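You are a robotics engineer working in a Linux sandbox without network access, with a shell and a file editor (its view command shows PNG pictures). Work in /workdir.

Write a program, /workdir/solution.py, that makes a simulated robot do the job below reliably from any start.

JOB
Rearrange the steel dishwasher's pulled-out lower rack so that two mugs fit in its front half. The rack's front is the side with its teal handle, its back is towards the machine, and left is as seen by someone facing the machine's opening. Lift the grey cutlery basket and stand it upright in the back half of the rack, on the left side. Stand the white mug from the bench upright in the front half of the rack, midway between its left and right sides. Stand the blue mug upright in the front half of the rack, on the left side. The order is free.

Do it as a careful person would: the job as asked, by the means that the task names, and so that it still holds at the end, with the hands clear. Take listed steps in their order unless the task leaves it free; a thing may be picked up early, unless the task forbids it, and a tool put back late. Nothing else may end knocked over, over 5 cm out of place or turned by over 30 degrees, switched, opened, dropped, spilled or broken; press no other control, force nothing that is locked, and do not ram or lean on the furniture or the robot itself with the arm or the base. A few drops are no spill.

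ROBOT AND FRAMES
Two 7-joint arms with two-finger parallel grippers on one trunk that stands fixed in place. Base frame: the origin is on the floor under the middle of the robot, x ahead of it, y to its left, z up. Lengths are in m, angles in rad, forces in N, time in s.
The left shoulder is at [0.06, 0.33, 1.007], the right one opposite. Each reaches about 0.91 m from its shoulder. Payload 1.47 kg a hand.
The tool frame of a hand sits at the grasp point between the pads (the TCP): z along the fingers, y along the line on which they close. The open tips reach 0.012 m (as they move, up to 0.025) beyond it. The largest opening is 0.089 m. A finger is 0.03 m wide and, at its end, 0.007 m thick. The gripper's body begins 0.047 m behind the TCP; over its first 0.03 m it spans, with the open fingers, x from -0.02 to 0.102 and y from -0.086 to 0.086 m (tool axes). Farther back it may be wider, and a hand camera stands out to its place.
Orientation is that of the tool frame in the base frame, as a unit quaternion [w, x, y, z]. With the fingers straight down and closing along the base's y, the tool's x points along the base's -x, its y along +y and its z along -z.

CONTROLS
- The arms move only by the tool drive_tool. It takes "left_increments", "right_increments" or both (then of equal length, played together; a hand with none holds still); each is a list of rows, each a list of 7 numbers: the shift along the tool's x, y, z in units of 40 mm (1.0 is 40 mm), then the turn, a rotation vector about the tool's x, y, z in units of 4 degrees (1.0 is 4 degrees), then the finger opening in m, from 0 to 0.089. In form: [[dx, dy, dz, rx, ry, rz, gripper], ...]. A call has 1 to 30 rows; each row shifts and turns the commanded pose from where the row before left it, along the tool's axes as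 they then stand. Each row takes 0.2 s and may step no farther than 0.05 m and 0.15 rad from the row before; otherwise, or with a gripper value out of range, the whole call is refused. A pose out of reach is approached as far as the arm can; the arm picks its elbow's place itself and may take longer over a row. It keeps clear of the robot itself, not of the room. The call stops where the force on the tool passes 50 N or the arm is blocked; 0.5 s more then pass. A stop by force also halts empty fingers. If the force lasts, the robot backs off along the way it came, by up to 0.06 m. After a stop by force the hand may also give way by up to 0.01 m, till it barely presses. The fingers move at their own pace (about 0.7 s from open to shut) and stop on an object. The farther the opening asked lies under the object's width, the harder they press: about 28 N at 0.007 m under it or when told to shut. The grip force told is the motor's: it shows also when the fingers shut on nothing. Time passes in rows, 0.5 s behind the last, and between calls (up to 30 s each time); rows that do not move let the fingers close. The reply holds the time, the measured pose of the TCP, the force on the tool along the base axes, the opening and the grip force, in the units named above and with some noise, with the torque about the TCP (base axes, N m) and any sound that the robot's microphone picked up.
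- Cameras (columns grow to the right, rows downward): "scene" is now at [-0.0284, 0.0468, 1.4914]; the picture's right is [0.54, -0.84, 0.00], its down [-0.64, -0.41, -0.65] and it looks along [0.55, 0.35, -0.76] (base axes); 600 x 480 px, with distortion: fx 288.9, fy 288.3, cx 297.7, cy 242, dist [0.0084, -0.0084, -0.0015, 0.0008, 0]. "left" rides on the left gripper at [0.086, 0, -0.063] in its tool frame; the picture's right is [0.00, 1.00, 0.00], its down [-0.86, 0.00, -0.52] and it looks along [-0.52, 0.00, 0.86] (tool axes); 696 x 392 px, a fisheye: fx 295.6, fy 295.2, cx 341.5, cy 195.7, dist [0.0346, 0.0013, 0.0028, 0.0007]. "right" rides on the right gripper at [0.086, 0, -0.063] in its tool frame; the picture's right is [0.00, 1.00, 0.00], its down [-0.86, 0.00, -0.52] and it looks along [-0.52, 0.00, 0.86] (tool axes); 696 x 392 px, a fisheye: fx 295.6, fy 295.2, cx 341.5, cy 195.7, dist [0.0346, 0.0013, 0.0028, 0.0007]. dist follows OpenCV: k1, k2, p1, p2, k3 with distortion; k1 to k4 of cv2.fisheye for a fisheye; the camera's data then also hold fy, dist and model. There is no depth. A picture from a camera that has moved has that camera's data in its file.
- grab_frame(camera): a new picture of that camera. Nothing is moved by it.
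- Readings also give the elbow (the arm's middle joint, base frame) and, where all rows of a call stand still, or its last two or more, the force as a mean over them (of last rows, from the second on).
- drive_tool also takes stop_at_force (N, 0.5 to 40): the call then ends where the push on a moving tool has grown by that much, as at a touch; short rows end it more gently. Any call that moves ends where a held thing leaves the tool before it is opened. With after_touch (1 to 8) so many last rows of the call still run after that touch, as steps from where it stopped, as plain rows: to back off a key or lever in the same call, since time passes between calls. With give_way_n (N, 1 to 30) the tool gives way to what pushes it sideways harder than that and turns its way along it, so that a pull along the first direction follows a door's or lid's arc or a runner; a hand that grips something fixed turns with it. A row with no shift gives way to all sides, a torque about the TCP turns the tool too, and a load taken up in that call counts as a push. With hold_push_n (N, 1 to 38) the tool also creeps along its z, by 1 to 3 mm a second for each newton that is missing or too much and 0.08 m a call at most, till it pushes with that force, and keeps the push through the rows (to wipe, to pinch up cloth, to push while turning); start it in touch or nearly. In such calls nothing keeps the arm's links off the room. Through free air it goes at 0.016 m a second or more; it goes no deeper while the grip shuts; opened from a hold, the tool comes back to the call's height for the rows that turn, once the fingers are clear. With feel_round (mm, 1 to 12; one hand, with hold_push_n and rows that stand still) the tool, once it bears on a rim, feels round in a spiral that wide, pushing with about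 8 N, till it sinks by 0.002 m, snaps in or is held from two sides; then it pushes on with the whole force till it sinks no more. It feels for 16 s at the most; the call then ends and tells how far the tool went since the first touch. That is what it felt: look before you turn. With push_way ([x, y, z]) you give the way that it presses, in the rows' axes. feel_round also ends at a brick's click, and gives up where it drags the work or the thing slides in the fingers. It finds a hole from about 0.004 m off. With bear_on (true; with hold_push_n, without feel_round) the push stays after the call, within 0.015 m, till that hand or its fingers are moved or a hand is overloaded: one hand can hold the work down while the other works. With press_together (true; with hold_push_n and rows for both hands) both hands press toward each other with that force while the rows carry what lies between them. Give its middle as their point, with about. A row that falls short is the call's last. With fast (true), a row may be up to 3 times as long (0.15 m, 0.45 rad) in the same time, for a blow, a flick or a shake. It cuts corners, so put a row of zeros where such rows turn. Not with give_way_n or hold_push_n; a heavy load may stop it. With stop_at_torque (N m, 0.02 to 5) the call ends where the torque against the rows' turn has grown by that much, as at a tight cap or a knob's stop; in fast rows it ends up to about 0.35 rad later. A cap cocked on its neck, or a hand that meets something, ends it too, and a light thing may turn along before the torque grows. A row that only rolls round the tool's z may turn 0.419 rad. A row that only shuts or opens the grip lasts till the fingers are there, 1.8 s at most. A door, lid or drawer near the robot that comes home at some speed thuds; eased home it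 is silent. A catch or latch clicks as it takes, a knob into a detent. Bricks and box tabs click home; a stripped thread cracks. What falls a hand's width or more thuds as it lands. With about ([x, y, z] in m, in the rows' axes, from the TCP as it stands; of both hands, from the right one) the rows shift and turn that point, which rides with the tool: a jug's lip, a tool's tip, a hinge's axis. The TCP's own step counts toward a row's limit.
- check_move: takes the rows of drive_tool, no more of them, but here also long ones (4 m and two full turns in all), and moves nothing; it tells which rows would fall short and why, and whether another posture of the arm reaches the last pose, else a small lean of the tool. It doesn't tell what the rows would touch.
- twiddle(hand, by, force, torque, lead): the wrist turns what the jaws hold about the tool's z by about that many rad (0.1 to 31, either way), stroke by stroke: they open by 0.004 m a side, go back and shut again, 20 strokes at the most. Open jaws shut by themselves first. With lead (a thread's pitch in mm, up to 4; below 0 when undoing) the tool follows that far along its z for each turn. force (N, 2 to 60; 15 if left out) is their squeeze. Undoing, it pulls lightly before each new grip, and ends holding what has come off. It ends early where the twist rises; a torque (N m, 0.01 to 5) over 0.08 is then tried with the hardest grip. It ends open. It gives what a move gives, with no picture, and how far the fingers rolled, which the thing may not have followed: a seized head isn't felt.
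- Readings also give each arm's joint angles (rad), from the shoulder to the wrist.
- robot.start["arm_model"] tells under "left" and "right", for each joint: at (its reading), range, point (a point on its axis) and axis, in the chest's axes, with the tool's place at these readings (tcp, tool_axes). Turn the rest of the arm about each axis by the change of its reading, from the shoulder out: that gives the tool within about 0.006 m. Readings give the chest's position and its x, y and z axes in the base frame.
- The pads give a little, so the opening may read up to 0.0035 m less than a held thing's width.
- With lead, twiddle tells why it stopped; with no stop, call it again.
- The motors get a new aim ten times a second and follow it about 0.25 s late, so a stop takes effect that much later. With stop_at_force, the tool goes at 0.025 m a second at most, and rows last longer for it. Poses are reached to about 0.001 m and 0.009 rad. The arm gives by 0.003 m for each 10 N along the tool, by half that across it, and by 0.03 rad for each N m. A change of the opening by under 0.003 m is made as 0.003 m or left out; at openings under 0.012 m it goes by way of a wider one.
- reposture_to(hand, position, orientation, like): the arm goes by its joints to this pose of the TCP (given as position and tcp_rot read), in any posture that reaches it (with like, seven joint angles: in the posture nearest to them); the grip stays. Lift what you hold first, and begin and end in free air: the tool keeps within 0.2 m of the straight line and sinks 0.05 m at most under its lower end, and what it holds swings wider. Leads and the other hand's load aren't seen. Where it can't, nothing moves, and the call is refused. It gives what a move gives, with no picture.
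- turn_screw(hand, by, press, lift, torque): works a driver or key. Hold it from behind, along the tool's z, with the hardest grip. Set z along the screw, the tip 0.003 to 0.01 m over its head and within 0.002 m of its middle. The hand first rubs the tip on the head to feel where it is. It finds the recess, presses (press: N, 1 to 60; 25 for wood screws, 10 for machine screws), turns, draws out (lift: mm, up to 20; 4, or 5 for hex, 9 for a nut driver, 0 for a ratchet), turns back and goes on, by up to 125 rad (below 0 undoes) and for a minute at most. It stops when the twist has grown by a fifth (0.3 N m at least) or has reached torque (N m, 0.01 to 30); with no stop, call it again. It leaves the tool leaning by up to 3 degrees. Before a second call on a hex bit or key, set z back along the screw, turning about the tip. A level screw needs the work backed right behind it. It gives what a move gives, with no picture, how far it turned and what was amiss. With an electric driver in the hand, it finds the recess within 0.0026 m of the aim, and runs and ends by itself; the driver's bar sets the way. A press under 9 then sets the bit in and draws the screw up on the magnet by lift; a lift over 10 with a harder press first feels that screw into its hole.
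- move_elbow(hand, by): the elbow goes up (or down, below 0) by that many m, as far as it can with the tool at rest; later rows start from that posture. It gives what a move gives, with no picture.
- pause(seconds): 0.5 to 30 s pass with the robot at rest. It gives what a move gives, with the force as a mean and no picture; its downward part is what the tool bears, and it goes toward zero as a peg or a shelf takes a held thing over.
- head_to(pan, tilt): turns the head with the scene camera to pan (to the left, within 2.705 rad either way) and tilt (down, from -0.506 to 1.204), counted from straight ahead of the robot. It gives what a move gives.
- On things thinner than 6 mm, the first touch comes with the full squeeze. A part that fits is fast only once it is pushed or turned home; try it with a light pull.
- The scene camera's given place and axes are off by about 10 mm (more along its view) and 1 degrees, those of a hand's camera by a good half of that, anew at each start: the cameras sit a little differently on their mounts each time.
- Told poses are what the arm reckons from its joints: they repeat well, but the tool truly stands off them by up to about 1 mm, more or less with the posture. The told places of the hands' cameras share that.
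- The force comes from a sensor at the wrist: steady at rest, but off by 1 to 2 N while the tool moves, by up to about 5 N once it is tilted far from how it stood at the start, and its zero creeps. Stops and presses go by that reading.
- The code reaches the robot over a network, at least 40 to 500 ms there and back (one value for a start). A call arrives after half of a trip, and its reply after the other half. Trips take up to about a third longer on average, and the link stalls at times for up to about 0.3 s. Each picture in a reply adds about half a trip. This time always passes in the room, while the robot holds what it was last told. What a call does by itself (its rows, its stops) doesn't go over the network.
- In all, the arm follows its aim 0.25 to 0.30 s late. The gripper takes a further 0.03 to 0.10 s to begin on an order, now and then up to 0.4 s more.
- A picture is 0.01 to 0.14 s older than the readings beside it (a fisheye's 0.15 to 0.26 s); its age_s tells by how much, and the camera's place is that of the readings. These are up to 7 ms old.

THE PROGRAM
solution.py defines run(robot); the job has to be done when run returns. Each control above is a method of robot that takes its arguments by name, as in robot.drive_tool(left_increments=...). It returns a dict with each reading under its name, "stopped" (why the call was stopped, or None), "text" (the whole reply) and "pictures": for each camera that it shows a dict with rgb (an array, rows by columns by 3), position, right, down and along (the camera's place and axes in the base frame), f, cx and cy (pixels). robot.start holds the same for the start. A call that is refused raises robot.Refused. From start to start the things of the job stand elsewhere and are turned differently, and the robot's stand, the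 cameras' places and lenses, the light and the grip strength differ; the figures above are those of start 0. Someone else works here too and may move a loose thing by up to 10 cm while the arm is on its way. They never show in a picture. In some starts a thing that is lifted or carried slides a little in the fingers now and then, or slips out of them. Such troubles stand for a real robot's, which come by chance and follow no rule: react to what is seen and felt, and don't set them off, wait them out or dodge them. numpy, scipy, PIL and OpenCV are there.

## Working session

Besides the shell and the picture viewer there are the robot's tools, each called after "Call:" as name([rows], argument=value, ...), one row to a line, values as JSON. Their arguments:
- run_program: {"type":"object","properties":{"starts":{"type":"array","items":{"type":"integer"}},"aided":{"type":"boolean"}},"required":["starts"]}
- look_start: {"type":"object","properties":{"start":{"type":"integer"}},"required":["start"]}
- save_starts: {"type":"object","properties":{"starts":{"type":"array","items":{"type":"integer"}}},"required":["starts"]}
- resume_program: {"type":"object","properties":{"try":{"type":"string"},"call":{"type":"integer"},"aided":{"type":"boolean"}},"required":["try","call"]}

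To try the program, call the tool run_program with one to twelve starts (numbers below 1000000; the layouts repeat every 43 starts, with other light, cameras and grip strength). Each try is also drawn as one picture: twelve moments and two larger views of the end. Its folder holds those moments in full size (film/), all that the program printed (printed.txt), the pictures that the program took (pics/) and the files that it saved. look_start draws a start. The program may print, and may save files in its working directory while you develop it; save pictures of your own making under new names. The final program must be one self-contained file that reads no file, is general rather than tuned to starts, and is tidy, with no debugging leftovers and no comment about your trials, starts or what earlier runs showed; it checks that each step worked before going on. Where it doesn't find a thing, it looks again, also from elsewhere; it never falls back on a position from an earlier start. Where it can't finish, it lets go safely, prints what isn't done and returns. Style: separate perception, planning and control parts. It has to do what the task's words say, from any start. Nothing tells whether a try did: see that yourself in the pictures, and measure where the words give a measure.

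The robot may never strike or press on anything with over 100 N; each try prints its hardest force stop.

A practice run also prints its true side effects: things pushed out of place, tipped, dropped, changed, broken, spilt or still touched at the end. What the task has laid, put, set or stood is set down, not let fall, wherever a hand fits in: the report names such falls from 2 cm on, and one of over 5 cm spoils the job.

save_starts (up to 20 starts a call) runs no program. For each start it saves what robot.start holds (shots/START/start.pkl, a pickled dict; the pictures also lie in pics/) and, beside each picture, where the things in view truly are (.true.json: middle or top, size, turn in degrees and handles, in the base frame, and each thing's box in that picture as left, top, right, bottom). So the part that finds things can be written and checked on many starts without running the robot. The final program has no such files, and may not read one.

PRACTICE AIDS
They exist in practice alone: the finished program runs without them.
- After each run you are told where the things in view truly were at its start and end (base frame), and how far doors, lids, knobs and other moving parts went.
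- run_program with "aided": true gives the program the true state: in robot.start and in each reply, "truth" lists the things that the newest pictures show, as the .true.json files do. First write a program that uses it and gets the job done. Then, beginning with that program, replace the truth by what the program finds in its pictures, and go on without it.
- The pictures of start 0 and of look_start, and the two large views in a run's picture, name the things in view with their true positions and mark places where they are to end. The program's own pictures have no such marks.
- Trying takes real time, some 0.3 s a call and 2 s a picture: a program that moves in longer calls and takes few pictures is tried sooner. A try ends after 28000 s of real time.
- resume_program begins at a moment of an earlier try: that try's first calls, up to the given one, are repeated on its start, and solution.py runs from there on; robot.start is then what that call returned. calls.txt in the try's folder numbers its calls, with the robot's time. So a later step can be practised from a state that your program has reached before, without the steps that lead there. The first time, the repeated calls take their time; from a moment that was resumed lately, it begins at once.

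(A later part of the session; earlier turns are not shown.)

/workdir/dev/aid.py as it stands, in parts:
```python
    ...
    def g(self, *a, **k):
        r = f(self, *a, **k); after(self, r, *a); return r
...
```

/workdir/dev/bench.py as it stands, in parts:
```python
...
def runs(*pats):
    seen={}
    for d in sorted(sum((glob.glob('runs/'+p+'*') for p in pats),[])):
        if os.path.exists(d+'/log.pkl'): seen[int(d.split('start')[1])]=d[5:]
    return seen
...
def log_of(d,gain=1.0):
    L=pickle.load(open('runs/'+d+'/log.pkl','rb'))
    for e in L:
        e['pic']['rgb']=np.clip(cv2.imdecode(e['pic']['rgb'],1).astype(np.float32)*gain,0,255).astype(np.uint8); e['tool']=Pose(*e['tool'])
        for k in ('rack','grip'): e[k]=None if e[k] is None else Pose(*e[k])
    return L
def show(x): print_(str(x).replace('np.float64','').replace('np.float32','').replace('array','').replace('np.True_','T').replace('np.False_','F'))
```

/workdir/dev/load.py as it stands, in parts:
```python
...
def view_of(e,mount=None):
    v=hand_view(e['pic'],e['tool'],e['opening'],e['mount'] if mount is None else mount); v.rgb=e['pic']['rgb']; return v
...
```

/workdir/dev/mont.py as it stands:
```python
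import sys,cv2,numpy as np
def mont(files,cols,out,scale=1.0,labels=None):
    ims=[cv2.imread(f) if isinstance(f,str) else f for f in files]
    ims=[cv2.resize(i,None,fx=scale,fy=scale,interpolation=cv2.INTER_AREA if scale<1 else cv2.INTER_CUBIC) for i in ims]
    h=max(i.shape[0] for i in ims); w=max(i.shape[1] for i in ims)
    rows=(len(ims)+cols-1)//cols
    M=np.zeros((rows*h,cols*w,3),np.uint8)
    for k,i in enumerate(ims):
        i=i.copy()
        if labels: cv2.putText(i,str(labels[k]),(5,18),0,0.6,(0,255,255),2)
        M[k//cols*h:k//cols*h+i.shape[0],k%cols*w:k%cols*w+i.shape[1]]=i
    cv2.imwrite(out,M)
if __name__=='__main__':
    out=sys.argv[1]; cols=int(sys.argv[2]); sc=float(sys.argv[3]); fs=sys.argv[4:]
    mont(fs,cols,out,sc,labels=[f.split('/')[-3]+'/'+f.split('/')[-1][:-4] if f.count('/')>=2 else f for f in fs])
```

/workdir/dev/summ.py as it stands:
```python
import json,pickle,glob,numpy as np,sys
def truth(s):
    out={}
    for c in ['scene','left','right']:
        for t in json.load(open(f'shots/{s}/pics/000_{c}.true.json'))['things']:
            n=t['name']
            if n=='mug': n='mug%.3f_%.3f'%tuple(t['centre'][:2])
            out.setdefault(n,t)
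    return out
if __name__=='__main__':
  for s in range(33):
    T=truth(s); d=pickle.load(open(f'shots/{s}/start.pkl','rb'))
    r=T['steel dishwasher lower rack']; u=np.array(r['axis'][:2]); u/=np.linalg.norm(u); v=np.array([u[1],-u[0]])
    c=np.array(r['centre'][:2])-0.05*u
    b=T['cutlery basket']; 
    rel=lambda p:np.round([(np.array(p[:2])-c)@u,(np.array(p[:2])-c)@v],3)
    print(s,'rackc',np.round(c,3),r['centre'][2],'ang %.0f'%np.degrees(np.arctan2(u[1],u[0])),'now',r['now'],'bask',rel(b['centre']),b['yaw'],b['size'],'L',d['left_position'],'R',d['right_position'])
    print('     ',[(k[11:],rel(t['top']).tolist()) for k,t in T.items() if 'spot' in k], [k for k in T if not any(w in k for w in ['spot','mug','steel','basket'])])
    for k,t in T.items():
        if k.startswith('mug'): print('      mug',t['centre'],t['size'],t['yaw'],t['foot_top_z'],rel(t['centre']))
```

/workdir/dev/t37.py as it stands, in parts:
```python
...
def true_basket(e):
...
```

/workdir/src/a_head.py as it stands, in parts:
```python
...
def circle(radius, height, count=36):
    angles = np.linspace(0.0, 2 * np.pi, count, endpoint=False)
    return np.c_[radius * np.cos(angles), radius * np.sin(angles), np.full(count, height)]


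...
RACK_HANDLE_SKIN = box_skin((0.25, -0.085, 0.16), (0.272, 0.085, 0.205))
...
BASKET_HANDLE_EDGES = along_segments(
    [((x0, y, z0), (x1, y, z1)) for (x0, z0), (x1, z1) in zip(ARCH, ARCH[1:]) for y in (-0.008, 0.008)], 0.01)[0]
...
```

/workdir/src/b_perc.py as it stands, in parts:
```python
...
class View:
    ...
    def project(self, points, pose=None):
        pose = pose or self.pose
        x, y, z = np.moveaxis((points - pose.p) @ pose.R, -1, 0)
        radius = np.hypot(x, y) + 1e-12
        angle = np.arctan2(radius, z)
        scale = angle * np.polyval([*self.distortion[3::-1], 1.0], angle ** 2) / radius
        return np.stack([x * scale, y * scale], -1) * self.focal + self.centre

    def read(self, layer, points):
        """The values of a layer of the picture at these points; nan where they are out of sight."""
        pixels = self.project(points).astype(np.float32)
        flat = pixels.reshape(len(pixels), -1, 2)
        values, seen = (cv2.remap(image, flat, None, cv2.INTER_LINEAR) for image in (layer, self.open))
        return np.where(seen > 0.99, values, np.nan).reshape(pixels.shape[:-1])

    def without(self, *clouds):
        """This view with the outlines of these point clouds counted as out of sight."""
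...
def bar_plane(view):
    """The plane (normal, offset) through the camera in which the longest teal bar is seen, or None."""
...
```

```bash
cd /workdir && cat src/e_job.py; cat mk.sh; cat dev/e21.py
```

```text
# ======================================================================================
# The job
# ======================================================================================

@dataclass
class Kind:
    """How a kind of thing is seen and held."""
    lines: Lines
    skin: np.ndarray
    track: Callable
    approach_opening: float
    release_opening: float
    held_widths: tuple

    def fills(self, opening):
        return self.held_widths[0] < opening < self.held_widths[1]


BASKET = Kind(BASKET_BARS, np.vstack([BASKET_BODY_SKIN, BASKET_HANDLE_SKIN]), track_basket,
              approach_opening=0.06, release_opening=0.06, held_widths=(0.013, 0.025))
MUG = Kind(MUG_RIM, MUG_SKIN, track_mug,
           approach_opening=PINCH_OPENING, release_opening=RELEASE_OPENING, held_widths=(0.003, 0.012))
STEPS = {"basket": "the cutlery basket does not stand at the back left of the rack",
         "white": "the white mug does not stand at the front middle of the rack",
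         "blue": "the blue mug does not stand at the front left of the rack"}
TRIES = 6


class Job:
    def __init__(self, robot):
        self.robot = robot
        self.hand = Hand(robot, "left")
        self.arm = ArmModel(robot.start)
        self.mount = np.zeros(6)
        self.rack = None
        self.tries = dict.fromkeys(STEPS, 0)
        self.standing = {}    # what is known to stand at its goal, with its pose in the rack's frame
        self.refused = []     # pinches at which the fingers met something
        self.held = None      # the kind of thing in the fingers
        self.grip = None      # the tool in the held thing's frame
        self.origin = None    # where the held thing stood

    # ---- moving about

    def look(self):
        return self.hand.look(self.mount)

    def go(self, *path):
        """Goes straight through free air from posture to posture, which keeps the elbow where it belongs."""
        self.hand.swing_elbow(self.arm.posture(self.hand.pose))
        for goal in path:
            for pose, joints in self.arm.stations(self.hand.pose, goal):
                self.hand.reposture(pose, joints)

    def roll_and_go(self, *path):
        self.hand.roll_wrist(self.arm.posture(path[0])[6])
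        self.go(*path)

    def way_up(self):
        """Straight up to a free height, then out from under the machine's top."""
        way = [self.hand.pose, self.hand.pose.shifted(max(0.0, RACK_HEIGHT + TRAVEL_Z - self.hand.pose.p[2]) * UP)]
        if self.rack is not None:
            inside = CLEAR_OF_MACHINE_X - self.rack.inverse()(self.hand.pose.p)[0]
            way.append(way[-1].shifted(max(0.0, inside) * self.rack.R[:, 0]))
        return [eased(pose) for before, pose in zip(way, way[1:]) if distance(before, pose) > 0.005]

    def rise(self):
        self.go(*self.way_up())

    def withdraw(self, height):
        """Exactly straight up from among the things."""
        self.hand.move(eased(self.hand.pose.shifted(height * UP)), step=0.025)

    def rest(self):
        """Takes the empty hand up and clear of everything."""
        rest = Pose.fingers_down(REST_POINT, bearing_from_shoulder(REST_POINT) + wrist_roll(self.hand.pose))
        self.hand.move(*self.way_up(), rest)

    def travel(self, goal):
        """Takes the empty hand over everything to a pose."""
        start, path = self.hand.pose, [goal]
        if np.linalg.norm((goal.p - start.p)[:2]) > 0.08 or min(start.p[2], goal.p[2]) < RACK_HEIGHT + 0.2:
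            self.rise()
            if goal.p[2] < RACK_HEIGHT + TRAVEL_Z - 0.005:
                path.insert(0, eased(goal.shifted((RACK_HEIGHT + TRAVEL_Z - goal.p[2]) * UP)))
        self.roll_and_go(*path)

    def look_down_from(self, point):
        self.travel(view_from_above(point, self.rack, self.hand.pose))
        return self.look()

    # ---- the rack

    def survey(self, rough):
        views = []
        for pose in survey_poses(rough):
            self.travel(pose)
            views.append(self.look())
        return survey_rack(views, rough)

    def find_rack(self):
        """Spots the rack from high up, then measures it from close by."""
        other_hand = Hand(self.robot, "right")
        other_hand.move(Pose(PARKING_POINT, other_hand.pose.R))
        self.rest()
        for lookout in LOOKOUTS:
            self.rack = None
            self.roll_and_go(lookout)
            self.rack = spot_rack(self.look())
            if self.rack is not None:
                fit = self.survey(self.rack)
                if fit.support > 0.35 and distance(fit.pose, self.rack) < 0.05:
                    self.rack, self.mount = fit.pose, fit.mount
                    return
                self.rest()
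        raise Trouble("the rack was not found")

    def in_rack(self):
        """Points on the things that stand at their goals, in the rack's frame."""
        return [pose((BASKET if name == "basket" else MUG).skin) for name, pose in self.standing.items()]

    # ---- taking and putting

    def confirm(self, kind, pose):
        fit = align([self.look()], kind.lines, pose, (0.005, 0.005, 0.002, 0.0, 0.0, 0.03 * (kind is BASKET)))
        print('DBG confirm', round(fit.support, 2), round(fit.coverage, 2), (pose.inverse() @ fit.pose).p.round(4))
        seen = Pose([*fit.pose.p[:2], pose.p[2]], fit.pose.R)
        if fit.support < 0.5 or distance(seen, pose) > 0.007:
            raise Trouble("it is no longer where it was seen")
        return seen

    def take(self, kind, pose, grip):
        """Comes down on a thing and grips it, looking before each step whether it is still there."""
        self.hand.set_opening(kind.approach_opening)
        self.travel(eased((pose @ grip).shifted(HOVER * UP)))
        pose = self.confirm(kind, pose)
        try:
            if self.hand.feel((pose @ grip).shifted(0.7 * HOVER * UP), pose @ grip):
                self.refused.append(pose @ grip)
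                raise Trouble("the fingers met something on their way down")
            pose = self.confirm(kind, pose)
            self.hand.set_opening(0.0)
            if not kind.fills(self.hand.opening):
                raise Trouble("the fingers did not close on it")
        except Trouble:
            self.hand.set_opening(kind.approach_opening)
            self.withdraw(HOVER)
            raise
        self.held, self.origin = kind, pose
        self.grip = grip if kind is MUG else pose.inverse() @ self.hand.pose
        self.hand.trail = []

    def held_pose(self):
        return self.hand.pose @ self.grip.inverse()

    def still_holding(self):
        return self.held is not None and self.held.fills(self.hand.opening)

    def review_hold(self):
        """Sees anew how the thing sits in the fingers; returns the view of what lies round it."""
        view = self.look()
        if not self.still_holding():
            raise Trouble("it slipped out of the fingers")
        self.grip = self.held.track(view, self.held_pose(), self.hand.pose).inverse() @ self.hand.pose
        return view.without(self.held_pose()(self.held.skin))

    def tool_for(self, pose, shift=(0.0, 0.0, 0.0)):
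        """The tool's pose that brings the held thing to this pose in the rack's frame."""
        return self.rack @ pose.shifted(shift) @ self.grip

    def carry(self, route):
        """Carries the held thing through these poses in the rack's frame, making up for what it has slid."""
        for pose in route:
            self.review_hold()
            self.go(drawn_in(self.tool_for(pose)))

    def let_go(self):
        kind, self.held = self.held, None
        self.hand.set_opening(kind.release_opening)
        self.withdraw(HOVER)

    def lower(self, goal, height):
        """Lowers the held thing from this height above the goal (in the rack's frame) and lets go once it stands."""
        for forward in (0.0, -0.004, 0.004):
            self.rack = track_rack(self.review_hold(), self.rack)
            touched = self.hand.feel(*(self.tool_for(goal, [forward, 0.0, z]) for z in (height, -0.012)))
            self.rack = track_rack(self.review_hold(), self.rack)
            pose = self.rack.inverse() @ self.held_pose()
            print('DBG lowered', touched, (pose.p - goal.p).round(4), np.degrees(pose.tilt).round(1))
            if touched and pose.tilt < 0.08 and (abs(pose.p - goal.p) < [0.008, 0.012, 0.015]).all():
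                self.let_go()
                return
            self.withdraw(max(0.0, goal.p[2] + height - pose.p[2]))
        raise Trouble("it would not stand at its place")

    def take_back(self):
        """Stands the held thing where it came from."""
        if self.hand.trail:
            self.withdraw(max(0.0, self.hand.trail[-1][0].p[2] - self.hand.pose.p[2]))
            self.hand.retrace()
        self.lower(self.rack.inverse() @ self.origin, BASKET_CARRY_Z if self.held is BASKET else HOVER)

    def free_hand(self):
        """After a trouble: sets down what is still held, where it came from if that can be done."""
        try:
            if self.still_holding():
                self.take_back()
        except Trouble as trouble:
            print(f"taking it back: {trouble}")
            if self.still_holding():
                self.hand.feel(self.hand.pose.shifted(-0.3 * UP))
        if self.held:
            self.let_go()

    # ---- the basket

    def locate_basket(self):
        views = []
        for place in BASKET_LOOKS:
            views.append(self.look_down_from(self.rack(place)))
            basket = find_basket(views, self.rack) if len(views) > 2 else None
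            if basket is not None:
                return basket
        raise Trouble("it was not found")

    def move_basket(self):
        basket = self.locate_basket()
        grip = basket_grip(basket, self.rack)
        self.travel(eased((basket @ grip).shifted(0.12 * UP)))
        self.take(BASKET, basket, grip)
        lift, carry = basket_route(self.rack.inverse() @ self.held_pose())
        self.hand.move(*map(self.tool_for, lift), step=0.02)
        self.carry(carry)
        self.lower(BASKET_GOAL, 0.082)

    def check_basket(self):
        basket = self.rack.inverse() @ self.locate_basket()
        return basket if basket.tilt < 0.1 and (abs(basket.p - BASKET_GOAL.p) < [0.03, 0.04, 0.015]).all() else None

    # ---- the mugs

    def inspect_mug(self, colour, rough):
        """Looks from straight above; returns the mug's pose (None if it is gone) and whether it has this colour."""
        view = self.look_down_from([*rough.p[:2], max(rough.p[2] + 0.39, RACK_HEIGHT + 0.27)])
        rims = find_rims(view, rough, (0.02, 0.02))
        return turn_to_handle(view, rims[0].pose, colour) if rims else (None, False)

    def locate_mug(self, colour):
        for place, regions in MUG_SEARCHES:
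            view = self.look_down_from(self.rack([*place, 0.37]))
            for rim in (rim for centre, half in regions for rim in find_rims(view, self.rack @ centre, half)):
                blue = blueness(view, rim.pose)
                if np.isnan(blue) or (blue > 0.35) == (colour == "blue"):
                    mug, has_colour = self.inspect_mug(colour, rim.pose)
                    if has_colour:
                        return mug
        raise Trouble("it was not found")

    def shift_mug(self, mug, plan):
        """Moves a mug a little on the bench, to where the fingers have room for the right pinch."""
        if plan is None:
            raise Trouble("there is no room for the fingers")
        print('DBG aside', plan.goal.p - self.rack.inverse()(mug.p), np.degrees(plan.goal.yaw - mug.yaw + self.rack.yaw), plan.score)
        self.take(MUG, mug, plan.grip)
        self.hand.move(self.hand.pose.shifted(0.015 * UP), self.tool_for(plan.goal, 0.015 * UP), step=0.015)
        self.lower(plan.goal, 0.012)

    def move_mug(self, colour):
        mug = self.locate_mug(colour)
        view = self.look().without(mug(MUG_BODY_SKIN), mug(MUG_HANDLE_SKIN))
        neighbours = [self.rack.inverse()(cloud) for cloud in find_neighbours(view, mug)]
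        clutter = clutter_gauge(view, self.rack)
        planner = MugPlanner(colour, self.rack, self.in_rack() + neighbours, self.refused, clutter)
        plan = planner.direct(self.rack.inverse() @ mug)
        if plan is None:
            self.shift_mug(mug, planner.aside(self.rack.inverse() @ mug))
            return
        self.take(MUG, mug, plan.grip)
        self.withdraw(HOVER)
        self.go(*mug_lift(self.hand.pose, self.held_pose()))
        route = mug_route(plan.goal)
        self.hand.roll_wrist(self.arm.posture(self.tool_for(route[0]))[6])
        self.carry(route)
        self.rack = track_rack(self.review_hold(), self.rack)
        self.hand.move(self.tool_for(plan.goal, [-0.008, 0.0, 0.1]), step=0.03)
        self.lower(plan.goal, 0.085)

    def check_mug(self, colour):
        mug, _ = self.inspect_mug(colour, self.rack @ Pose(MUG_GOALS[colour]))
        return None if mug is None else self.rack.inverse() @ mug

    # ---- all of it

    def move(self, name):
        self.move_basket() if name == "basket" else self.move_mug(name)

    def check(self, name):
        self.standing.pop(name, None)
        pose = self.check_basket() if name == "basket" else self.check_mug(name)
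        if pose is not None:
            self.standing[name] = pose

    def attempt(self, name):
        """One try at a step and a look at what came of it; after a trouble the hand is freed."""
        for part in (self.move, self.check):
            try:
                part(name)
            except Trouble as trouble:
                print(f"{name}: {trouble}")
                self.free_hand()

    def next_step(self):
        """The basket comes first, since it stands where the mugs are to go; the mugs take turns of two tries."""
        waiting = [name for name in STEPS if name not in self.standing]
        ready = [name for name in (["basket"] if "basket" in waiting else waiting) if self.tries[name] < TRIES]
        return min(ready, key=lambda name: self.tries[name] // 2, default=None)

    def do(self):
        self.find_rack()
        for name in iter(self.next_step, None):
            self.tries[name] += 1
            self.attempt(name)
            if len(self.standing) == len(STEPS):
                for other in STEPS:
                    if other != name:
                        self.check(other)


def run(robot):
    job = Job(robot)
    for part in (job.do, job.free_hand, job.rest):
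        try:
            part()
        except Trouble as trouble:
            print(f"stopped: {trouble}")
    for name, complaint in STEPS.items():
        if name not in job.standing:
            print(f"Not done: {complaint}.")
#!/bin/bash
cd /workdir; if [ "$1" = final ]; then cat src/*.py | grep -v "print('DBG" > solution.py; else cat src/*.py dev/aid.py $@ > solution.py; fi; python3 -c "import ast;ast.parse(open('solution.py').read())"; wc -l solution.py
_carry = Job.carry
_done = []
def _c(self, route):
    if self.held is BASKET and not _done:
        _done.append(1)
        x = [0.002, -0.017, -0.073, -0.008, 0.012, -0.07, 0.05][int(np.asarray(self.robot.start['pictures']['left']['rgb']).sum()) % 7]
        print('test drop at x', x)
        _carry(self, [route[0], between(route[0], route[1], (0.07 - x) / 0.17)])
        self.hand.set_opening(0.06)
        raise Trouble("test drop")
    _carry(self, route)
Job.carry = _c
for _n in ('white', 'blue'): STEPS.pop(_n)
```

```bash
cd /workdir && cat dev/t41.py dev/t37.py dev/bench.py dev/aid.py; ls runs/032_start55
```

```text
exec(open('dev/t37.py').read().split("if __name__")[0])
def err(p,t):
    d=t.inverse()@p; h=d([0,0,0.2])-[0,0,0.2]
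    return (1000*h).round(0), np.degrees(turn_vector(d.R)).round(0)
def one(d):
    L=log_of(d[5:],float(sys.argv[1])); out=[]
    for tag in ('before','after'):
        es=[e for e in L if e['tag'].startswith(tag)]
        t=[x for x in map(true_basket,es) if x][0]; vs=[view_of(e) for e in es]
        for idx in ((1,2,3),(0,1,2),(1,2,4),(1,3,4),(1,2,3,4),(0,1,2,3,4)):
            t0=time.time(); b=find_basket([vs[i] for i in idx],es[0]['rack'])
            out.append((d[-2:]+tag[0],idx,None if b is None else err(b,t),LOG[-1][1:],round(time.time()-t0,1)))
    return out
with Pool(2) as p: R=sum(p.map(one,sorted(glob.glob('runs/031*'))),[])
bad=[r for r in R if r[2] is None or abs(r[2][0]).max()>5 or abs(r[2][1]).max()>2]
show((len(R),len(bad),'time',max(r[4] for r in R)))
for r in bad: show(r)
show(np.sort([r[3][1] for r in R])[:12])

show(np.sort([r[3][3] for r in R])[-12:])
exec(open('dev/bench.py').read())
def true_basket(e):
    T={t['name']:t for t in e['truth']}
    if 'cutlery basket' not in T: return None
    t=T['cutlery basket']; c=np.array(t['centre']); yaw=np.radians(t['yaw']-90); s=1
    R=turn(yaw*UP)
    if t.get('tilt',0)>2:
        lids=[np.array(T[k]['centre']) for k in ('left basket lid','right basket lid') if k in T]
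        s=np.sign((np.mean(lids,0)-c)@R[:,0]); R=R@turn([0,s*np.radians(t['tilt']),0])
    return Pose(c-0.1093*R[:,2],R)
if __name__=='__main__' and len(sys.argv)>1:
    ims=[]
    for s,tag,k in ((61,'after',1),(61,'after',2),(68,'after',1),(65,'before',2),(65,'before',3),(62,'after',1)):
        L=log_of(f'031_start{s}'); e=[e for e in L if e['tag'].startswith(tag)][k]; b=true_basket(e); v=view_of(e)
        posts=along_segments([((x,0,0.135),(x,0,0.212)) for x in (-0.111,0.111)],0.008)[0]
        ims.append(crop(v,b([0,0,0.17]),0.16,[b(posts),b(BASKET_HANDLE.points[::3])],out=500))
    cv2.imwrite('v/a.png',np.vstack([np.hstack(ims[:3]),np.hstack(ims[3:])]))
    show([t for t in e['truth'] if 'basket' in t['name']])
exec(open('dev/load.py').read())
from multiprocessing import Pool
print_=print; LOG=[]
def print(*a): LOG.append(a)
def runs(*pats):
    seen={}
    for d in sorted(sum((glob.glob('runs/'+p+'*') for p in pats),[])):
        if os.path.exists(d+'/log.pkl'): seen[int(d.split('start')[1])]=d[5:]
    return seen
def exposed(e,mean_to,L):
    if mean_to is None: return e
    s=int(e['start']); g=mean_to/np.asarray(pickle.load(open(f'shots/{s}/start.pkl','rb'))['pictures']['left']['rgb'])[60:330,150:550].mean()
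    e=dict(e); e['pic']=dict(e['pic']); e['pic']['rgb']=np.clip(e['pic']['rgb'].astype(np.float32)*g,0,255).astype(np.uint8); return e
def log_of(d,gain=1.0):
    L=pickle.load(open('runs/'+d+'/log.pkl','rb'))
    for e in L:
        e['pic']['rgb']=np.clip(cv2.imdecode(e['pic']['rgb'],1).astype(np.float32)*gain,0,255).astype(np.uint8); e['tool']=Pose(*e['tool'])
        for k in ('rack','grip'): e[k]=None if e[k] is None else Pose(*e[k])
    return L
def show(x): print_(str(x).replace('np.float64','').replace('np.float32','').replace('array','').replace('np.True_','T').replace('np.False_','F'))

# ---- development layer
import pickle as _pk
np.set_printoptions(suppress=True, precision=4, linewidth=200)
_LOG = []; _JOB = []; _LAST = [{}]
def _true_things(reading):
    out = []
    for t in reading.get('truth', []) or []:
        if t['name'] == 'mug': out.append(('mug', Pose.upright([*t['centre'][:2], t['foot_top_z'][0]], np.radians(t['yaw'])) @ Pose([-0.019, 0, 0]), t))
        if t['name'] == 'cutlery basket': out.append(('basket', Pose.upright([*t['centre'][:2], t['foot_top_z'][0]], np.radians(t['yaw'])), t))
        if t['name'].endswith('lower rack'): out.append(('rack', Pose.upright([*t['centre'][:2], 0.837], np.radians(-15)) @ Pose([-0.0495, 0, 0]), t))
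    return out
def _err(tag, kind, pose):
    if pose is None: print('ERR', tag, kind, None); return
    c = [(distance(p, pose), p, t) for k, p, t in _true_things(_LAST[0]) if k == kind]
    if c:
        _, p, t = min(c, key=lambda x: x[0])
        print('ERR', tag, kind, (1000 * (pose.p - p.p)).round(1), 'yaw', round(np.degrees(wrap(pose.yaw - p.yaw)), 1), 'tilt', round(np.degrees(pose.tilt), 1), t.get('tilt'))
_init = Job.__init__
def _i(self, robot): _init(self, robot); _JOB.append(self)
Job.__init__ = _i
_look = Hand.look
def _l(self, mount=np.zeros(6)):
    import sys
    v = _look(self, mount); f = sys._getframe(1); names = []
    while f and len(names) < 4: names.append(f.f_code.co_name); f = f.f_back
    j = _JOB[0]; r = {**self.reading, **_LAST[0]}; pk = lambda p: None if p is None else (p.p, p.R)
    tag = '<'.join(n for n in names if n not in ('look', 'look_down_from') and not n.startswith('_'))
    _LOG.append(dict(tag=tag, t=r['time_s'], pic={k: x for k, x in r['pictures'][self.side].items()}, tool=pk(self.pose), opening=self.opening, mount=mount, rack=pk(j.rack), grip=pk(j.grip), truth=r.get('truth')))
    print('LOOK', len(_LOG) - 1, tag, r['time_s'], 'q', r['left_joint angles'], 'w', self.opening)
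    return v
Hand.look = _l
_drv = Hand._call
def _d(self, rows, **o):
    try: return _drv(self, rows, **o)
    finally:
        if self.reading['stopped'] and 'as was asked' not in self.reading['stopped']:
            print('STOP', self.reading['time_s'], self.reading['stopped'], (_JOB[0].rack.inverse() @ self.pose).p if _JOB[0].rack else None, self.reading['left_joint angles'])
Hand._call = _d
def _wrap(name, after):
    f = getattr(Job, name)
    def g(self, *a, **k):
        r = f(self, *a, **k); after(self, r, *a); return r
    setattr(Job, name, g)
_wrap('find_rack', lambda s, r: (_err('survey', 'rack', s.rack), print('mount', s.mount)))
_wrap('locate_basket', lambda s, r: (_err('locate', 'basket', r), print('DBG at', (s.rack.inverse() @ r).p, np.degrees(turn_vector((s.rack.inverse() @ r).R)).round(1))))
_wrap('inspect_mug', lambda s, r, *a: _err('inspect', 'mug', r[0]))
_wrap('confirm', lambda s, r, k, p: _err('confirm', 'mug' if k is MUG else 'basket', r))
_wrap('review_hold', lambda s, r: (_err('held', 'mug' if s.held is MUG else 'basket', s.held_pose()), print('GRIP', s.grip.p, np.degrees(s.grip.tilt).round(1))))
_run = run
import builtins as _b
_LINES = []
def print(*a):
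    line = ' '.join(map(str, a)).replace('np.float64', '').replace('np.float32', '')
    _LINES.append(line)
    if not line.startswith(('DBG', 'LOOK', 'ERR', 'GRIP', 'mount')) or line.startswith(('DBG aside',)): _b.print(line)
def run(robot):
    class R:
        def __getattr__(s, n): return getattr(robot, n)
        def grab_frame(s, **k): _LAST[0] = robot.grab_frame(**k); return _LAST[0]
    try: _run(R())
    finally:
        for e in _LOG: e['pic']['rgb'] = cv2.imencode('.png', np.asarray(e['pic']['rgb']))[1]
        _pk.dump(_LOG, open('log.pkl', 'wb')); open('all.txt', 'w').write('\n'.join(_LINES) + '\n')
all.txt
calls.txt
film
film.png
log.pkl
pics
printed.txt
solution.py
```

```bash
cd /workdir && cat dev/load.py | head -60; cat > dev/t42.py <<'EOF'
exec(open('dev/t37.py').read().split("if __name__")[0])
L=log_of('032_start55')
es=L[12:17]
ims=[]
for e in es:
    b=true_basket(e); v=view_of(e)
    show([t for t in e['truth'] if 'basket' in t['name']][:1])
    im=np.ascontiguousarray(e['pic']['rgb'][:,:,::-1]).astype(np.uint8)
    if b is not None:
        for p in v.project(b(BASKET_HANDLE_EDGES)): cv2.circle(im,tuple(p.astype(int)),1,(0,0,255),-1)
    ims.append(im)
ims.append((view_of(es[0]).teal[...,None]*255).repeat(3,2).astype(np.uint8))
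cv2.imwrite('v/a.png',np.vstack([np.hstack(ims[:2]),np.hstack(ims[2:4]),np.hstack(ims[4:6])]))
EOF
python3 dev/t42.py
```

```text
import sys,json,pickle,glob,time,cv2,numpy as np
sys.path.insert(0,'dev')
np.set_printoptions(suppress=True,precision=4,linewidth=160)
import os
src=''.join(open(f).read() for f in sorted(glob.glob('src/*.py')))
exec(compile(src,'all_src','exec'))
from summ import truth
def tool_of(d,side='left'):
    w,x,y,z=d[side+'_tcp_rot']; return Pose(d[side+'_position'],Rotation.from_quat([x,y,z,w]).as_matrix())
def true_rack(s):
    r=truth(s%43)['steel dishwasher lower rack']; return Pose.upright([*r['centre'][:2],0.837],np.radians(-15))@Pose([-0.0495,0,0])
def pic(path):
    d=json.load(open(path+'.json')); d['rgb']=cv2.imread(path+'.png')[...,::-1].copy(); return d
CAMR=np.array([[0,1,0],[-0.8552,0,-0.5184],[-0.5184,0,0.8552]]).T
def hv(path,opening,mount=np.zeros(6)):
    d=pic(path); v=View(d); tool=v.told@Pose([0.0863,0,-0.0633],CAMR).inverse()
    h=hand_view(d,tool,opening,mount); h.rgb=d['rgb']; h.tool=tool; return h
def draw(v,clouds,scale=1.0):
    im=v.rgb[...,::-1].copy(); im[v.open<0.5]=im[v.open<0.5]//2+np.array([60,0,60],np.uint8)
    im=cv2.resize(im,None,fx=scale,fy=scale,interpolation=cv2.INTER_CUBIC)
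    for c,col in zip(clouds,[(0,0,255),(0,255,0),(255,255,0),(0,255,255)]*3):
        for p in v.project(c).reshape(-1,2): cv2.circle(im,(int((p[0]+.5)*scale),int((p[1]+.5)*scale)),1,col,-1)
    return im
def load_log(run):
    L=pickle.load(open(glob.glob(f'runs/{run:03d}_*')[0]+'/log.pkl','rb'))
    for e in L:
        e['pic']['rgb']=cv2.imdecode(e['pic']['rgb'],1); e['tool']=Pose(*e['tool'])
        for k in ('rack','grip'): e[k]=None if e[k] is None else Pose(*e[k])
    return L
def view_of(e,mount=None):
    v=hand_view(e['pic'],e['tool'],e['opening'],e['mount'] if mount is None else mount); v.rgb=e['pic']['rgb']; return v
def things(e,name):
    out=[]
    for t in e['truth'] or []:
        if t['name']=='mug'==name: out.append(Pose.upright([*t['centre'][:2],t['foot_top_z'][0]],np.radians(t['yaw']))@Pose([-0.019,0,0]))
        if t['name']=='cutlery basket' and name=='basket': out.append(Pose.upright([*t['centre'][:2],t['foot_top_z'][0]],np.radians(t['yaw']-90)))
        if t['name'].endswith('lower rack') and name=='rack': out.append(Pose.upright([*t['centre'][:2],0.837],np.radians(-15))@Pose([-0.0495,0,0]))
    return out
def crop(v,point,size,clouds=(),out=400):
    c=v.project(point); r=max(12,int(size/np.linalg.norm(point-v.pose.p)*v.focal[0])); s=out/(2*r)
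    A=np.array([[s,0,out/2-s*c[0]],[0,s,out/2-s*c[1]]]); im=cv2.warpAffine(v.rgb[...,::-1].copy(),A,(out,out),flags=cv2.INTER_CUBIC)
    for cl,col in zip(clouds,[(0,0,255),(0,255,0),(255,255,0),(0,255,255)]*3):
        for p in v.project(cl).reshape(-1,2)@A[:,:2].T+A[:,2]: cv2.circle(im,(int(round(p[0])),int(round(p[1]))),1,col,-1)
    return im
from mont import mont
def load_dir(d):
    L=pickle.load(open(glob.glob('runs/'+d+'*')[0]+'/log.pkl','rb'))
    for e in L:
        e['pic']['rgb']=cv2.imdecode(e['pic']['rgb'],1); e['tool']=Pose(*e['tool'])
        for k in ('rack','grip'): e[k]=None if e[k] is None else Pose(*e[k])
    return L
def start_of(s): return pickle.load(open(f'shots/{s%43}/start.pkl','rb'))
[{'name': 'cutlery basket', 'centre': [0.321, 0.652, 0.979], 'size': [0.164, 0.227, 0.219], 'yaw': 75.0, 'tilt': 24, 'foot_top_z': [0.833, 1.124], 'handles': [[0.361, 0.641, 1.072]]}]
[{'name': 'cutlery basket', 'centre': [0.321, 0.652, 0.979], 'size': [0.164, 0.227, 0.219], 'yaw': 75.0, 'tilt': 24, 'foot_top_z': [0.833, 1.124], 'handles': [[0.361, 0.641, 1.072]]}]
[{'name': 'cutlery basket', 'centre': [0.321, 0.652, 0.979], 'size': [0.164, 0.227, 0.219], 'yaw': 75.0, 'tilt': 24, 'foot_top_z': [0.833, 1.124], 'handles': [[0.361, 0.641, 1.072]]}]
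[{'name': 'cutlery basket', 'centre': [0.321, 0.652, 0.979], 'size': [0.164, 0.227, 0.219], 'yaw': 75.0, 'tilt': 24, 'foot_top_z': [0.833, 1.124], 'handles': [[0.361, 0.641, 1.072]]}]
[{'name': 'cutlery basket', 'centre': [0.321, 0.652, 0.979], 'size': [0.164, 0.227, 0.219], 'yaw': 75.0, 'tilt': 24, 'foot_top_z': [0.833, 1.124], 'handles': [[0.361, 0.641, 1.072]]}]
```

View /workdir/v/a.png

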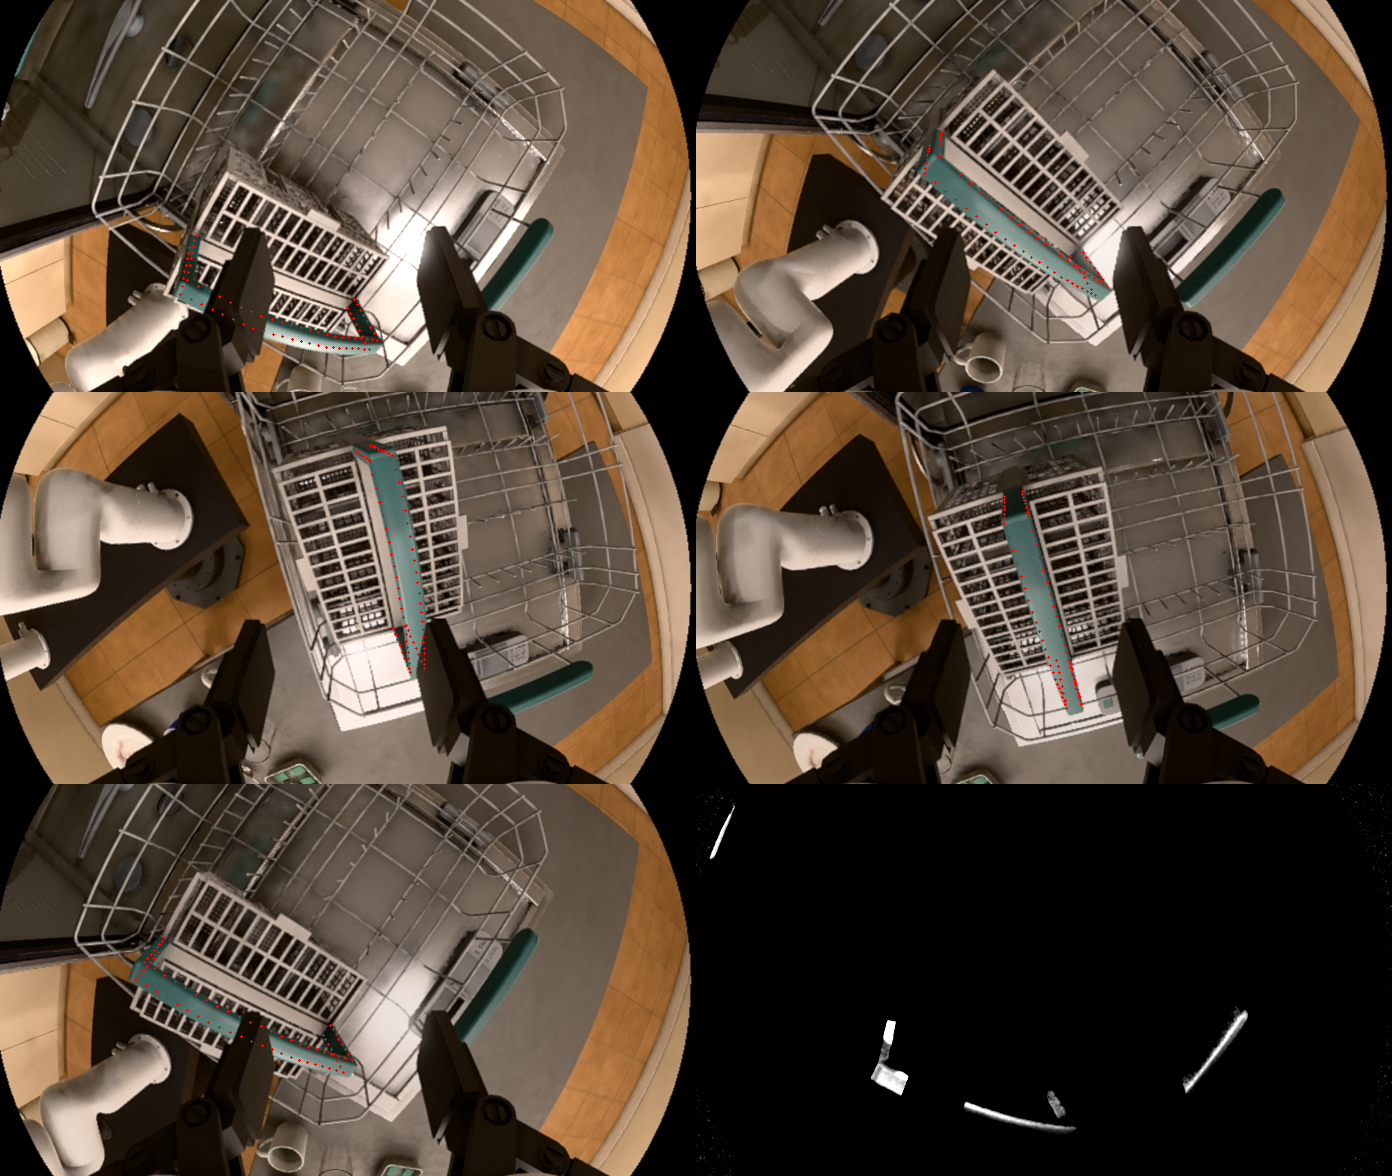

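```bash
cd /workdir && cat > dev/t42.py <<'EOF'
exec(open('dev/t37.py').read().split("if __name__")[0])
L=log_of('032_start55')
es=L[12:17]
ims=[]
for e in es:
    b=true_basket(e); v=view_of(e)
    ims.append((v.teal[...,None]*255).repeat(3,2).astype(np.uint8))
    px=v.project(b(np.array([[x,0,0.215] for x in np.linspace(-0.09,0.09,7)]))).astype(int)
    show([v.rgb[min(p[1],391),p[0]].tolist() for p in px])
    show(bar_plane(v.without(e['rack'](RACK_HANDLE_SKIN))))
ims.append(ims[-1]*0)
cv2.imwrite('v/a.png',cv2.resize(np.vstack([np.hstack(ims[:2]),np.hstack(ims[2:4]),np.hstack(ims[4:6])]),None,fx=.6,fy=.6,interpolation=cv2.INTER_AREA))
EOF
python3 dev/t42.py
```

```text
[[102, 140, 135], [33, 24, 17], [169, 185, 176], [169, 185, 176], [167, 183, 173], [156, 176, 165], [158, 175, 163]]
None
[[79, 111, 106], [128, 149, 142], [132, 151, 144], [129, 150, 143], [131, 152, 144], [129, 150, 142], [123, 147, 136]]
(([ 0.1161,  0.9577, -0.2633]), (0.37691201362581356))
[[72, 106, 100], [93, 119, 113], [121, 144, 137], [118, 144, 137], [118, 145, 137], [118, 142, 134], [58, 45, 35]]
(([0.289 , 0.9383, 0.19  ]), (0.9130780119313272))
[[79, 104, 98], [112, 130, 123], [113, 133, 127], [113, 134, 127], [120, 139, 131], [115, 135, 127], [117, 137, 127]]
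(([-0.1921, -0.9799,  0.0546]), (-0.6435773039369886))
[[62, 96, 90], [84, 114, 110], [110, 132, 127], [41, 32, 21], [125, 143, 136], [124, 142, 134], [118, 138, 130]]
(([ 0.0786,  0.9079, -0.4118]), (0.16989784731267832))
```

View /workdir/v/a.png

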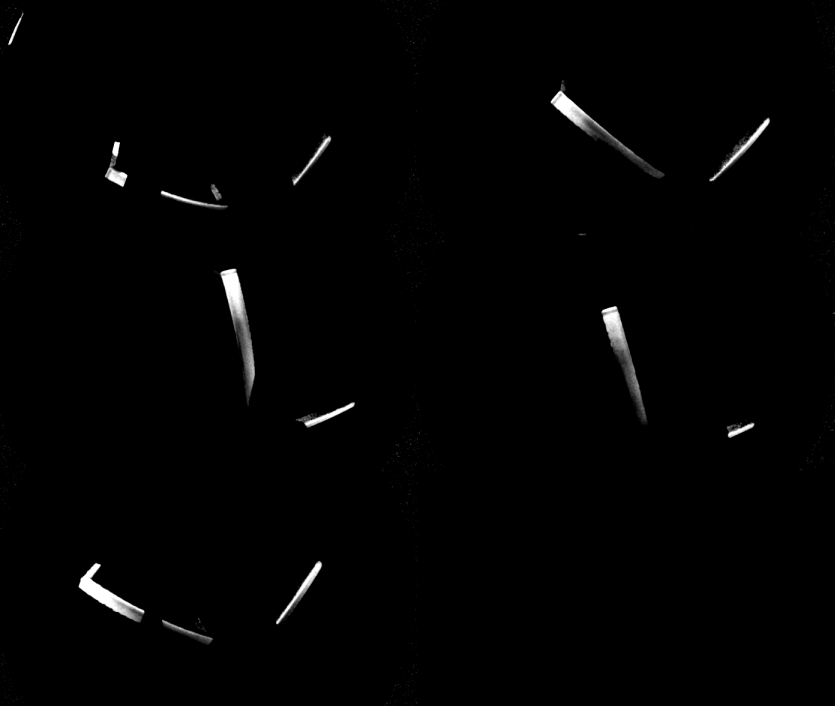

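```bash
cd /workdir && cat > dev/t43.py <<'EOF'
exec(open('dev/t37.py').read().split("if __name__")[0])
def grey_of(rgb):
    px=rgb[::4,::4].reshape(-1,3); px=px[(px.min(1)>50)&(px.max(1)<245)]
    ch=px/px.mean(1,keepdims=True); g=np.ones(3)
    for r in (0.25,0.12,0.06):
        k=np.linalg.norm(ch-g,axis=1)<r
        if k.sum()>50: g=np.median(ch[k],0)
    return g
def tealness(rgb):
    red,green,blue=np.moveaxis(rgb,-1,0); level=rgb.max(-1)+12
    return ((np.minimum(green,blue)-red-0.7*abs(green-blue))/level*6-0.1).astype(np.float32)
def one(d):
    L=log_of(d); out=[]
    for e in L:
        if not (e['tag'].startswith(('locate_basket','before','after','check_basket'))): continue
        b=true_basket(e) if e['truth'] else None
        if b is None: continue
        v=view_of(e); rgb=cv2.GaussianBlur(v.rgb.astype(np.float32),(0,0),0.6); g=grey_of(rgb)
        pts=b(np.array([[x,0,0.214-0.9*x*x] for x in np.linspace(-0.09,0.09,19)]))
        a0=v.read(tealness(rgb),pts); a1=v.read(tealness(rgb/g.astype(np.float32)),pts)
        if np.isnan(a0).all(): continue
        t0=tealness(rgb)[v.open>0.5]; t1=tealness(rgb/g.astype(np.float32))[v.open>0.5]
        out.append((*g,np.nanpercentile(a0,15),np.nanpercentile(a1,15),(t0>0.2).mean(),(t1>0.2).mean()))
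    o=np.array(out)
    return d,(None if not len(o) else (o[:,:3].mean(0).round(2),o[:,:3].std(0).max().round(2),np.sort(o[:,3])[:2].round(2),np.sort(o[:,4])[:2].round(2),o[:,5:].max(0).round(3)))
D=list(runs('026','027','028','029','031','032').values())
with Pool(2) as p:
    for r in p.map(one,D): show(r)
EOF
python3 dev/t43.py
```

```text
('026_start106', (([1.02, 1.01, 0.97]), (0.0), ([1.23, 2.11]), ([1.13, 1.98]), ([0.066, 0.071])))
('027_start18', (([1.12, 1.  , 0.88]), (0.0), ([1.01, 1.61]), ([1.02, 1.61]), ([0.063, 0.109])))
('026_start53', (([1.06, 1.  , 0.94]), (0.0), ([1.28, 2.33]), ([1.39, 2.22]), ([0.063, 0.068])))
('026_start64', (([1.07, 1.  , 0.93]), (0.01), ([1.38, 2.34]), ([1.36, 2.1 ]), ([0.07 , 0.079])))
('026_start74', (([1.12, 1.  , 0.88]), (0.01), ([1.1 , 1.83]), ([1.25, 1.65]), ([0.059, 0.078])))
('026_start88', (([1.13, 1.01, 0.87]), (0.0), ([0.32, 1.12]), ([1.13, 1.75]), ([0.05 , 0.074])))
('026_start91', (([1.07, 1.  , 0.93]), (0.0), ([0.89, 1.86]), ([0.96, 1.75]), ([0.055, 0.067])))
('026_start99', (([1.03, 1.  , 0.98]), (0.0), ([1.22, 2.43]), ([1.23, 2.36]), ([0.071, 0.074])))
('027_start114', (([0.99, 1.02, 1.  ]), (0.01), ([1.22, 2.29]), ([1.01, 2.1 ]), ([0.088, 0.073])))
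('027_start22', (([1.16, 0.98, 0.85]), (0.0), ([-0.08,  0.75]), ([1.27, 1.87]), ([0.05, 0.1 ])))
('027_start25', (([1.07, 1.  , 0.93]), (0.0), ([1.01, 1.96]), ([1.11, 1.9 ]), ([0.063, 0.07 ])))
('027_start27', (([1.09, 1.  , 0.91]), (0.01), ([1.24, 2.07]), ([1.26, 1.81]), ([0.058, 0.068])))
('027_start66', (([1.01, 1.01, 0.99]), (0.0), ([0.87, 1.34]), ([0.84, 1.26]), ([0.067, 0.068])))
('027_start67', (([1.06, 1.01, 0.94]), (0.0), ([1.19, 2.15]), ([1.13, 1.94]), ([0.073, 0.078])))
('027_start89', (([1.08, 0.99, 0.93]), (0.0), ([1.06, 1.72]), ([1.13, 1.66]), ([0.065, 0.076])))
('028_start20', (([1.08, 1.01, 0.91]), (0.01), ([0.64, 2.  ]), ([0.91, 2.02]), ([0.061, 0.078])))
('028_start21', (([1.08, 1.01, 0.91]), (0.01), ([0.97, 2.01]), ([1.18, 2.08]), ([0.067, 0.076])))
('028_start23', (([1.  , 0.99, 1.  ]), (0.0), ([1.31, 2.2 ]), ([1.41, 2.28]), ([0.071, 0.072])))
('028_start26', (([1.1 , 0.99, 0.91]), (0.01), ([0.73, 1.74]), ([1.14, 1.87]), ([0.062, 0.071])))
('028_start28', (([1.08, 1.  , 0.92]), (0.0), ([0.96, 2.13]), ([1.2 , 2.06]), ([0.059, 0.067])))
('028_start29', (([1.09, 0.99, 0.92]), (0.0), ([1.1 , 1.92]), ([1.17, 1.86]), ([0.059, 0.07 ])))
('028_start32', (([1.04, 0.99, 0.97]), (0.0), ([1.06, 1.83]), ([1.14, 1.84]), ([0.067, 0.069])))
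('028_start43', (([1.08, 1.01, 0.91]), (0.0), ([0.92, 1.83]), ([1.41, 2.2 ]), ([0.067, 0.075])))
('028_start44', (([1.07, 0.99, 0.94]), (0.0), ([1.35, 2.16]), ([1.36, 2.09]), ([0.069, 0.076])))
('028_start45', (([1.09, 1.  , 0.91]), (0.0), ([0.66, 1.79]), ([1.05, 1.93]), ([0.057, 0.069])))
('028_start46', (([1.05, 1.01, 0.93]), (0.0), ([1.16, 2.3 ]), ([1.27, 2.3 ]), ([0.064, 0.069])))
('028_start47', (([1.1 , 1.01, 0.89]), (0.0), ([0.47, 1.26]), ([1.14, 1.84]), ([0.047, 0.065])))
('029_start48', (([1.1, 1. , 0.9]), (0.0), ([0.6 , 1.55]), ([1.11, 1.84]), ([0.051, 0.069])))
('029_start49', (([1.08, 1.01, 0.91]), (0.01), ([1.06, 1.79]), ([1.14, 1.75]), ([0.068, 0.079])))
('029_start50', (([1.07, 1.  , 0.93]), (0.0), ([0.73, 1.06]), ([0.86, 1.21]), ([0.067, 0.073])))
('029_start51', (([1.08, 1.  , 0.92]), (0.0), ([0.95, 1.92]), ([1.12, 1.89]), ([0.066, 0.071])))
('029_start52', (([1.05, 0.99, 0.96]), (0.0), ([1.24, 2.04]), ([1.28, 2.01]), ([0.073, 0.079])))
('029_start54', (([1.09, 1.  , 0.91]), (0.0), ([0.8 , 1.84]), ([1.16, 2.02]), ([0.06 , 0.072])))
('029_start72', (([1.02, 1.02, 0.96]), (0.0), ([1.29, 2.22]), ([1.36, 2.27]), ([0.075, 0.08 ])))
('029_start86', (([1.07, 0.98, 0.95]), (0.0), ([0.94, 1.92]), ([1.2 , 1.95]), ([0.078, 0.082])))
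('031_start61', (([1.08, 1.01, 0.91]), (0.0), ([0.66, 0.77]), ([0.84, 1.06]), ([0.061, 0.065])))
('031_start62', (([1.09, 1.  , 0.91]), (0.0), ([0.59, 0.61]), ([0.89, 1.02]), ([0.063, 0.073])))
('031_start63', (([1.06, 1.  , 0.94]), (0.0), ([0.57, 0.69]), ([0.61, 0.71]), ([0.063, 0.069])))
('031_start65', (([1.11, 0.98, 0.9 ]), (0.0), ([0.66, 0.74]), ([0.84, 0.86]), ([0.061, 0.071])))
('031_start68', (([1.03, 1.01, 0.95]), (0.0), ([1.04, 1.24]), ([1.02, 1.24]), ([0.063, 0.068])))
('031_start69', (([1.08, 1.01, 0.91]), (0.0), ([0.05, 0.13]), ([0.89, 0.92]), ([0.059, 0.066])))
('031_start70', (([1.11, 1.  , 0.88]), (0.0), ([0.01, 0.08]), ([0.73, 0.77]), ([0.048, 0.061])))
('031_start71', (([1.07, 1.  , 0.94]), (0.01), ([0.77, 0.98]), ([0.76, 0.96]), ([0.06 , 0.066])))
('032_start55', (([1.13, 0.99, 0.88]), (0.0), ([-0.17, -0.08]), ([0.58, 0.62]), ([0.034, 0.047])))
('032_start56', (([1.04, 1.  , 0.96]), (0.0), ([1.31, 1.5 ]), ([1.36, 1.52]), ([0.047, 0.051])))
('032_start57', (([1.09, 0.99, 0.92]), (0.0), ([0.22, 0.22]), ([0.74, 0.77]), ([0.032, 0.039])))
('032_start60', (([1.07, 1.  , 0.93]), (0.0), ([0.67, 0.91]), ([1.05, 1.27]), ([0.046, 0.054])))
('032_start73', (([1.04, 0.99, 0.97]), (0.0), ([0.82, 0.83]), ([0.88, 0.88]), ([0.047, 0.052])))
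('032_start75', (([1.04, 1.  , 0.96]), (0.0), ([1.08, 1.38]), ([1.02, 1.32]), ([0.048, 0.052])))
```

```bash
cd /workdir && cat > dev/t44.py <<'EOF'
exec(open('dev/t43.py').read().split("def one")[0])
rows=[]
for d in ('027_start22','027_start18','026_start74'):
    L=log_of(d); best=None
    for e in L:
        if not e['tag'].startswith(('locate_basket','check_basket')): continue
        v=view_of(e); rgb=cv2.GaussianBlur(v.rgb.astype(np.float32),(0,0),0.6); g=grey_of(rgb).astype(np.float32)
        t=tealness(rgb/g)*v.open; s=(t>0.2).mean()
        if best is None or s>best[0]: best=(s,v,t,tealness(rgb)*v.open)
    _,v,t,t0=best
    f=lambda t:(np.clip(t,0,1)[...,None]*255).repeat(3,2).astype(np.uint8)
    rows.append(np.hstack([v.rgb[...,::-1],f(t0),f(t)]))
cv2.imwrite('v/a.png',cv2.resize(np.vstack(rows),None,fx=.75,fy=.75,interpolation=cv2.INTER_AREA))
EOF
python3 dev/t44.py
```

```text
(no output)
```

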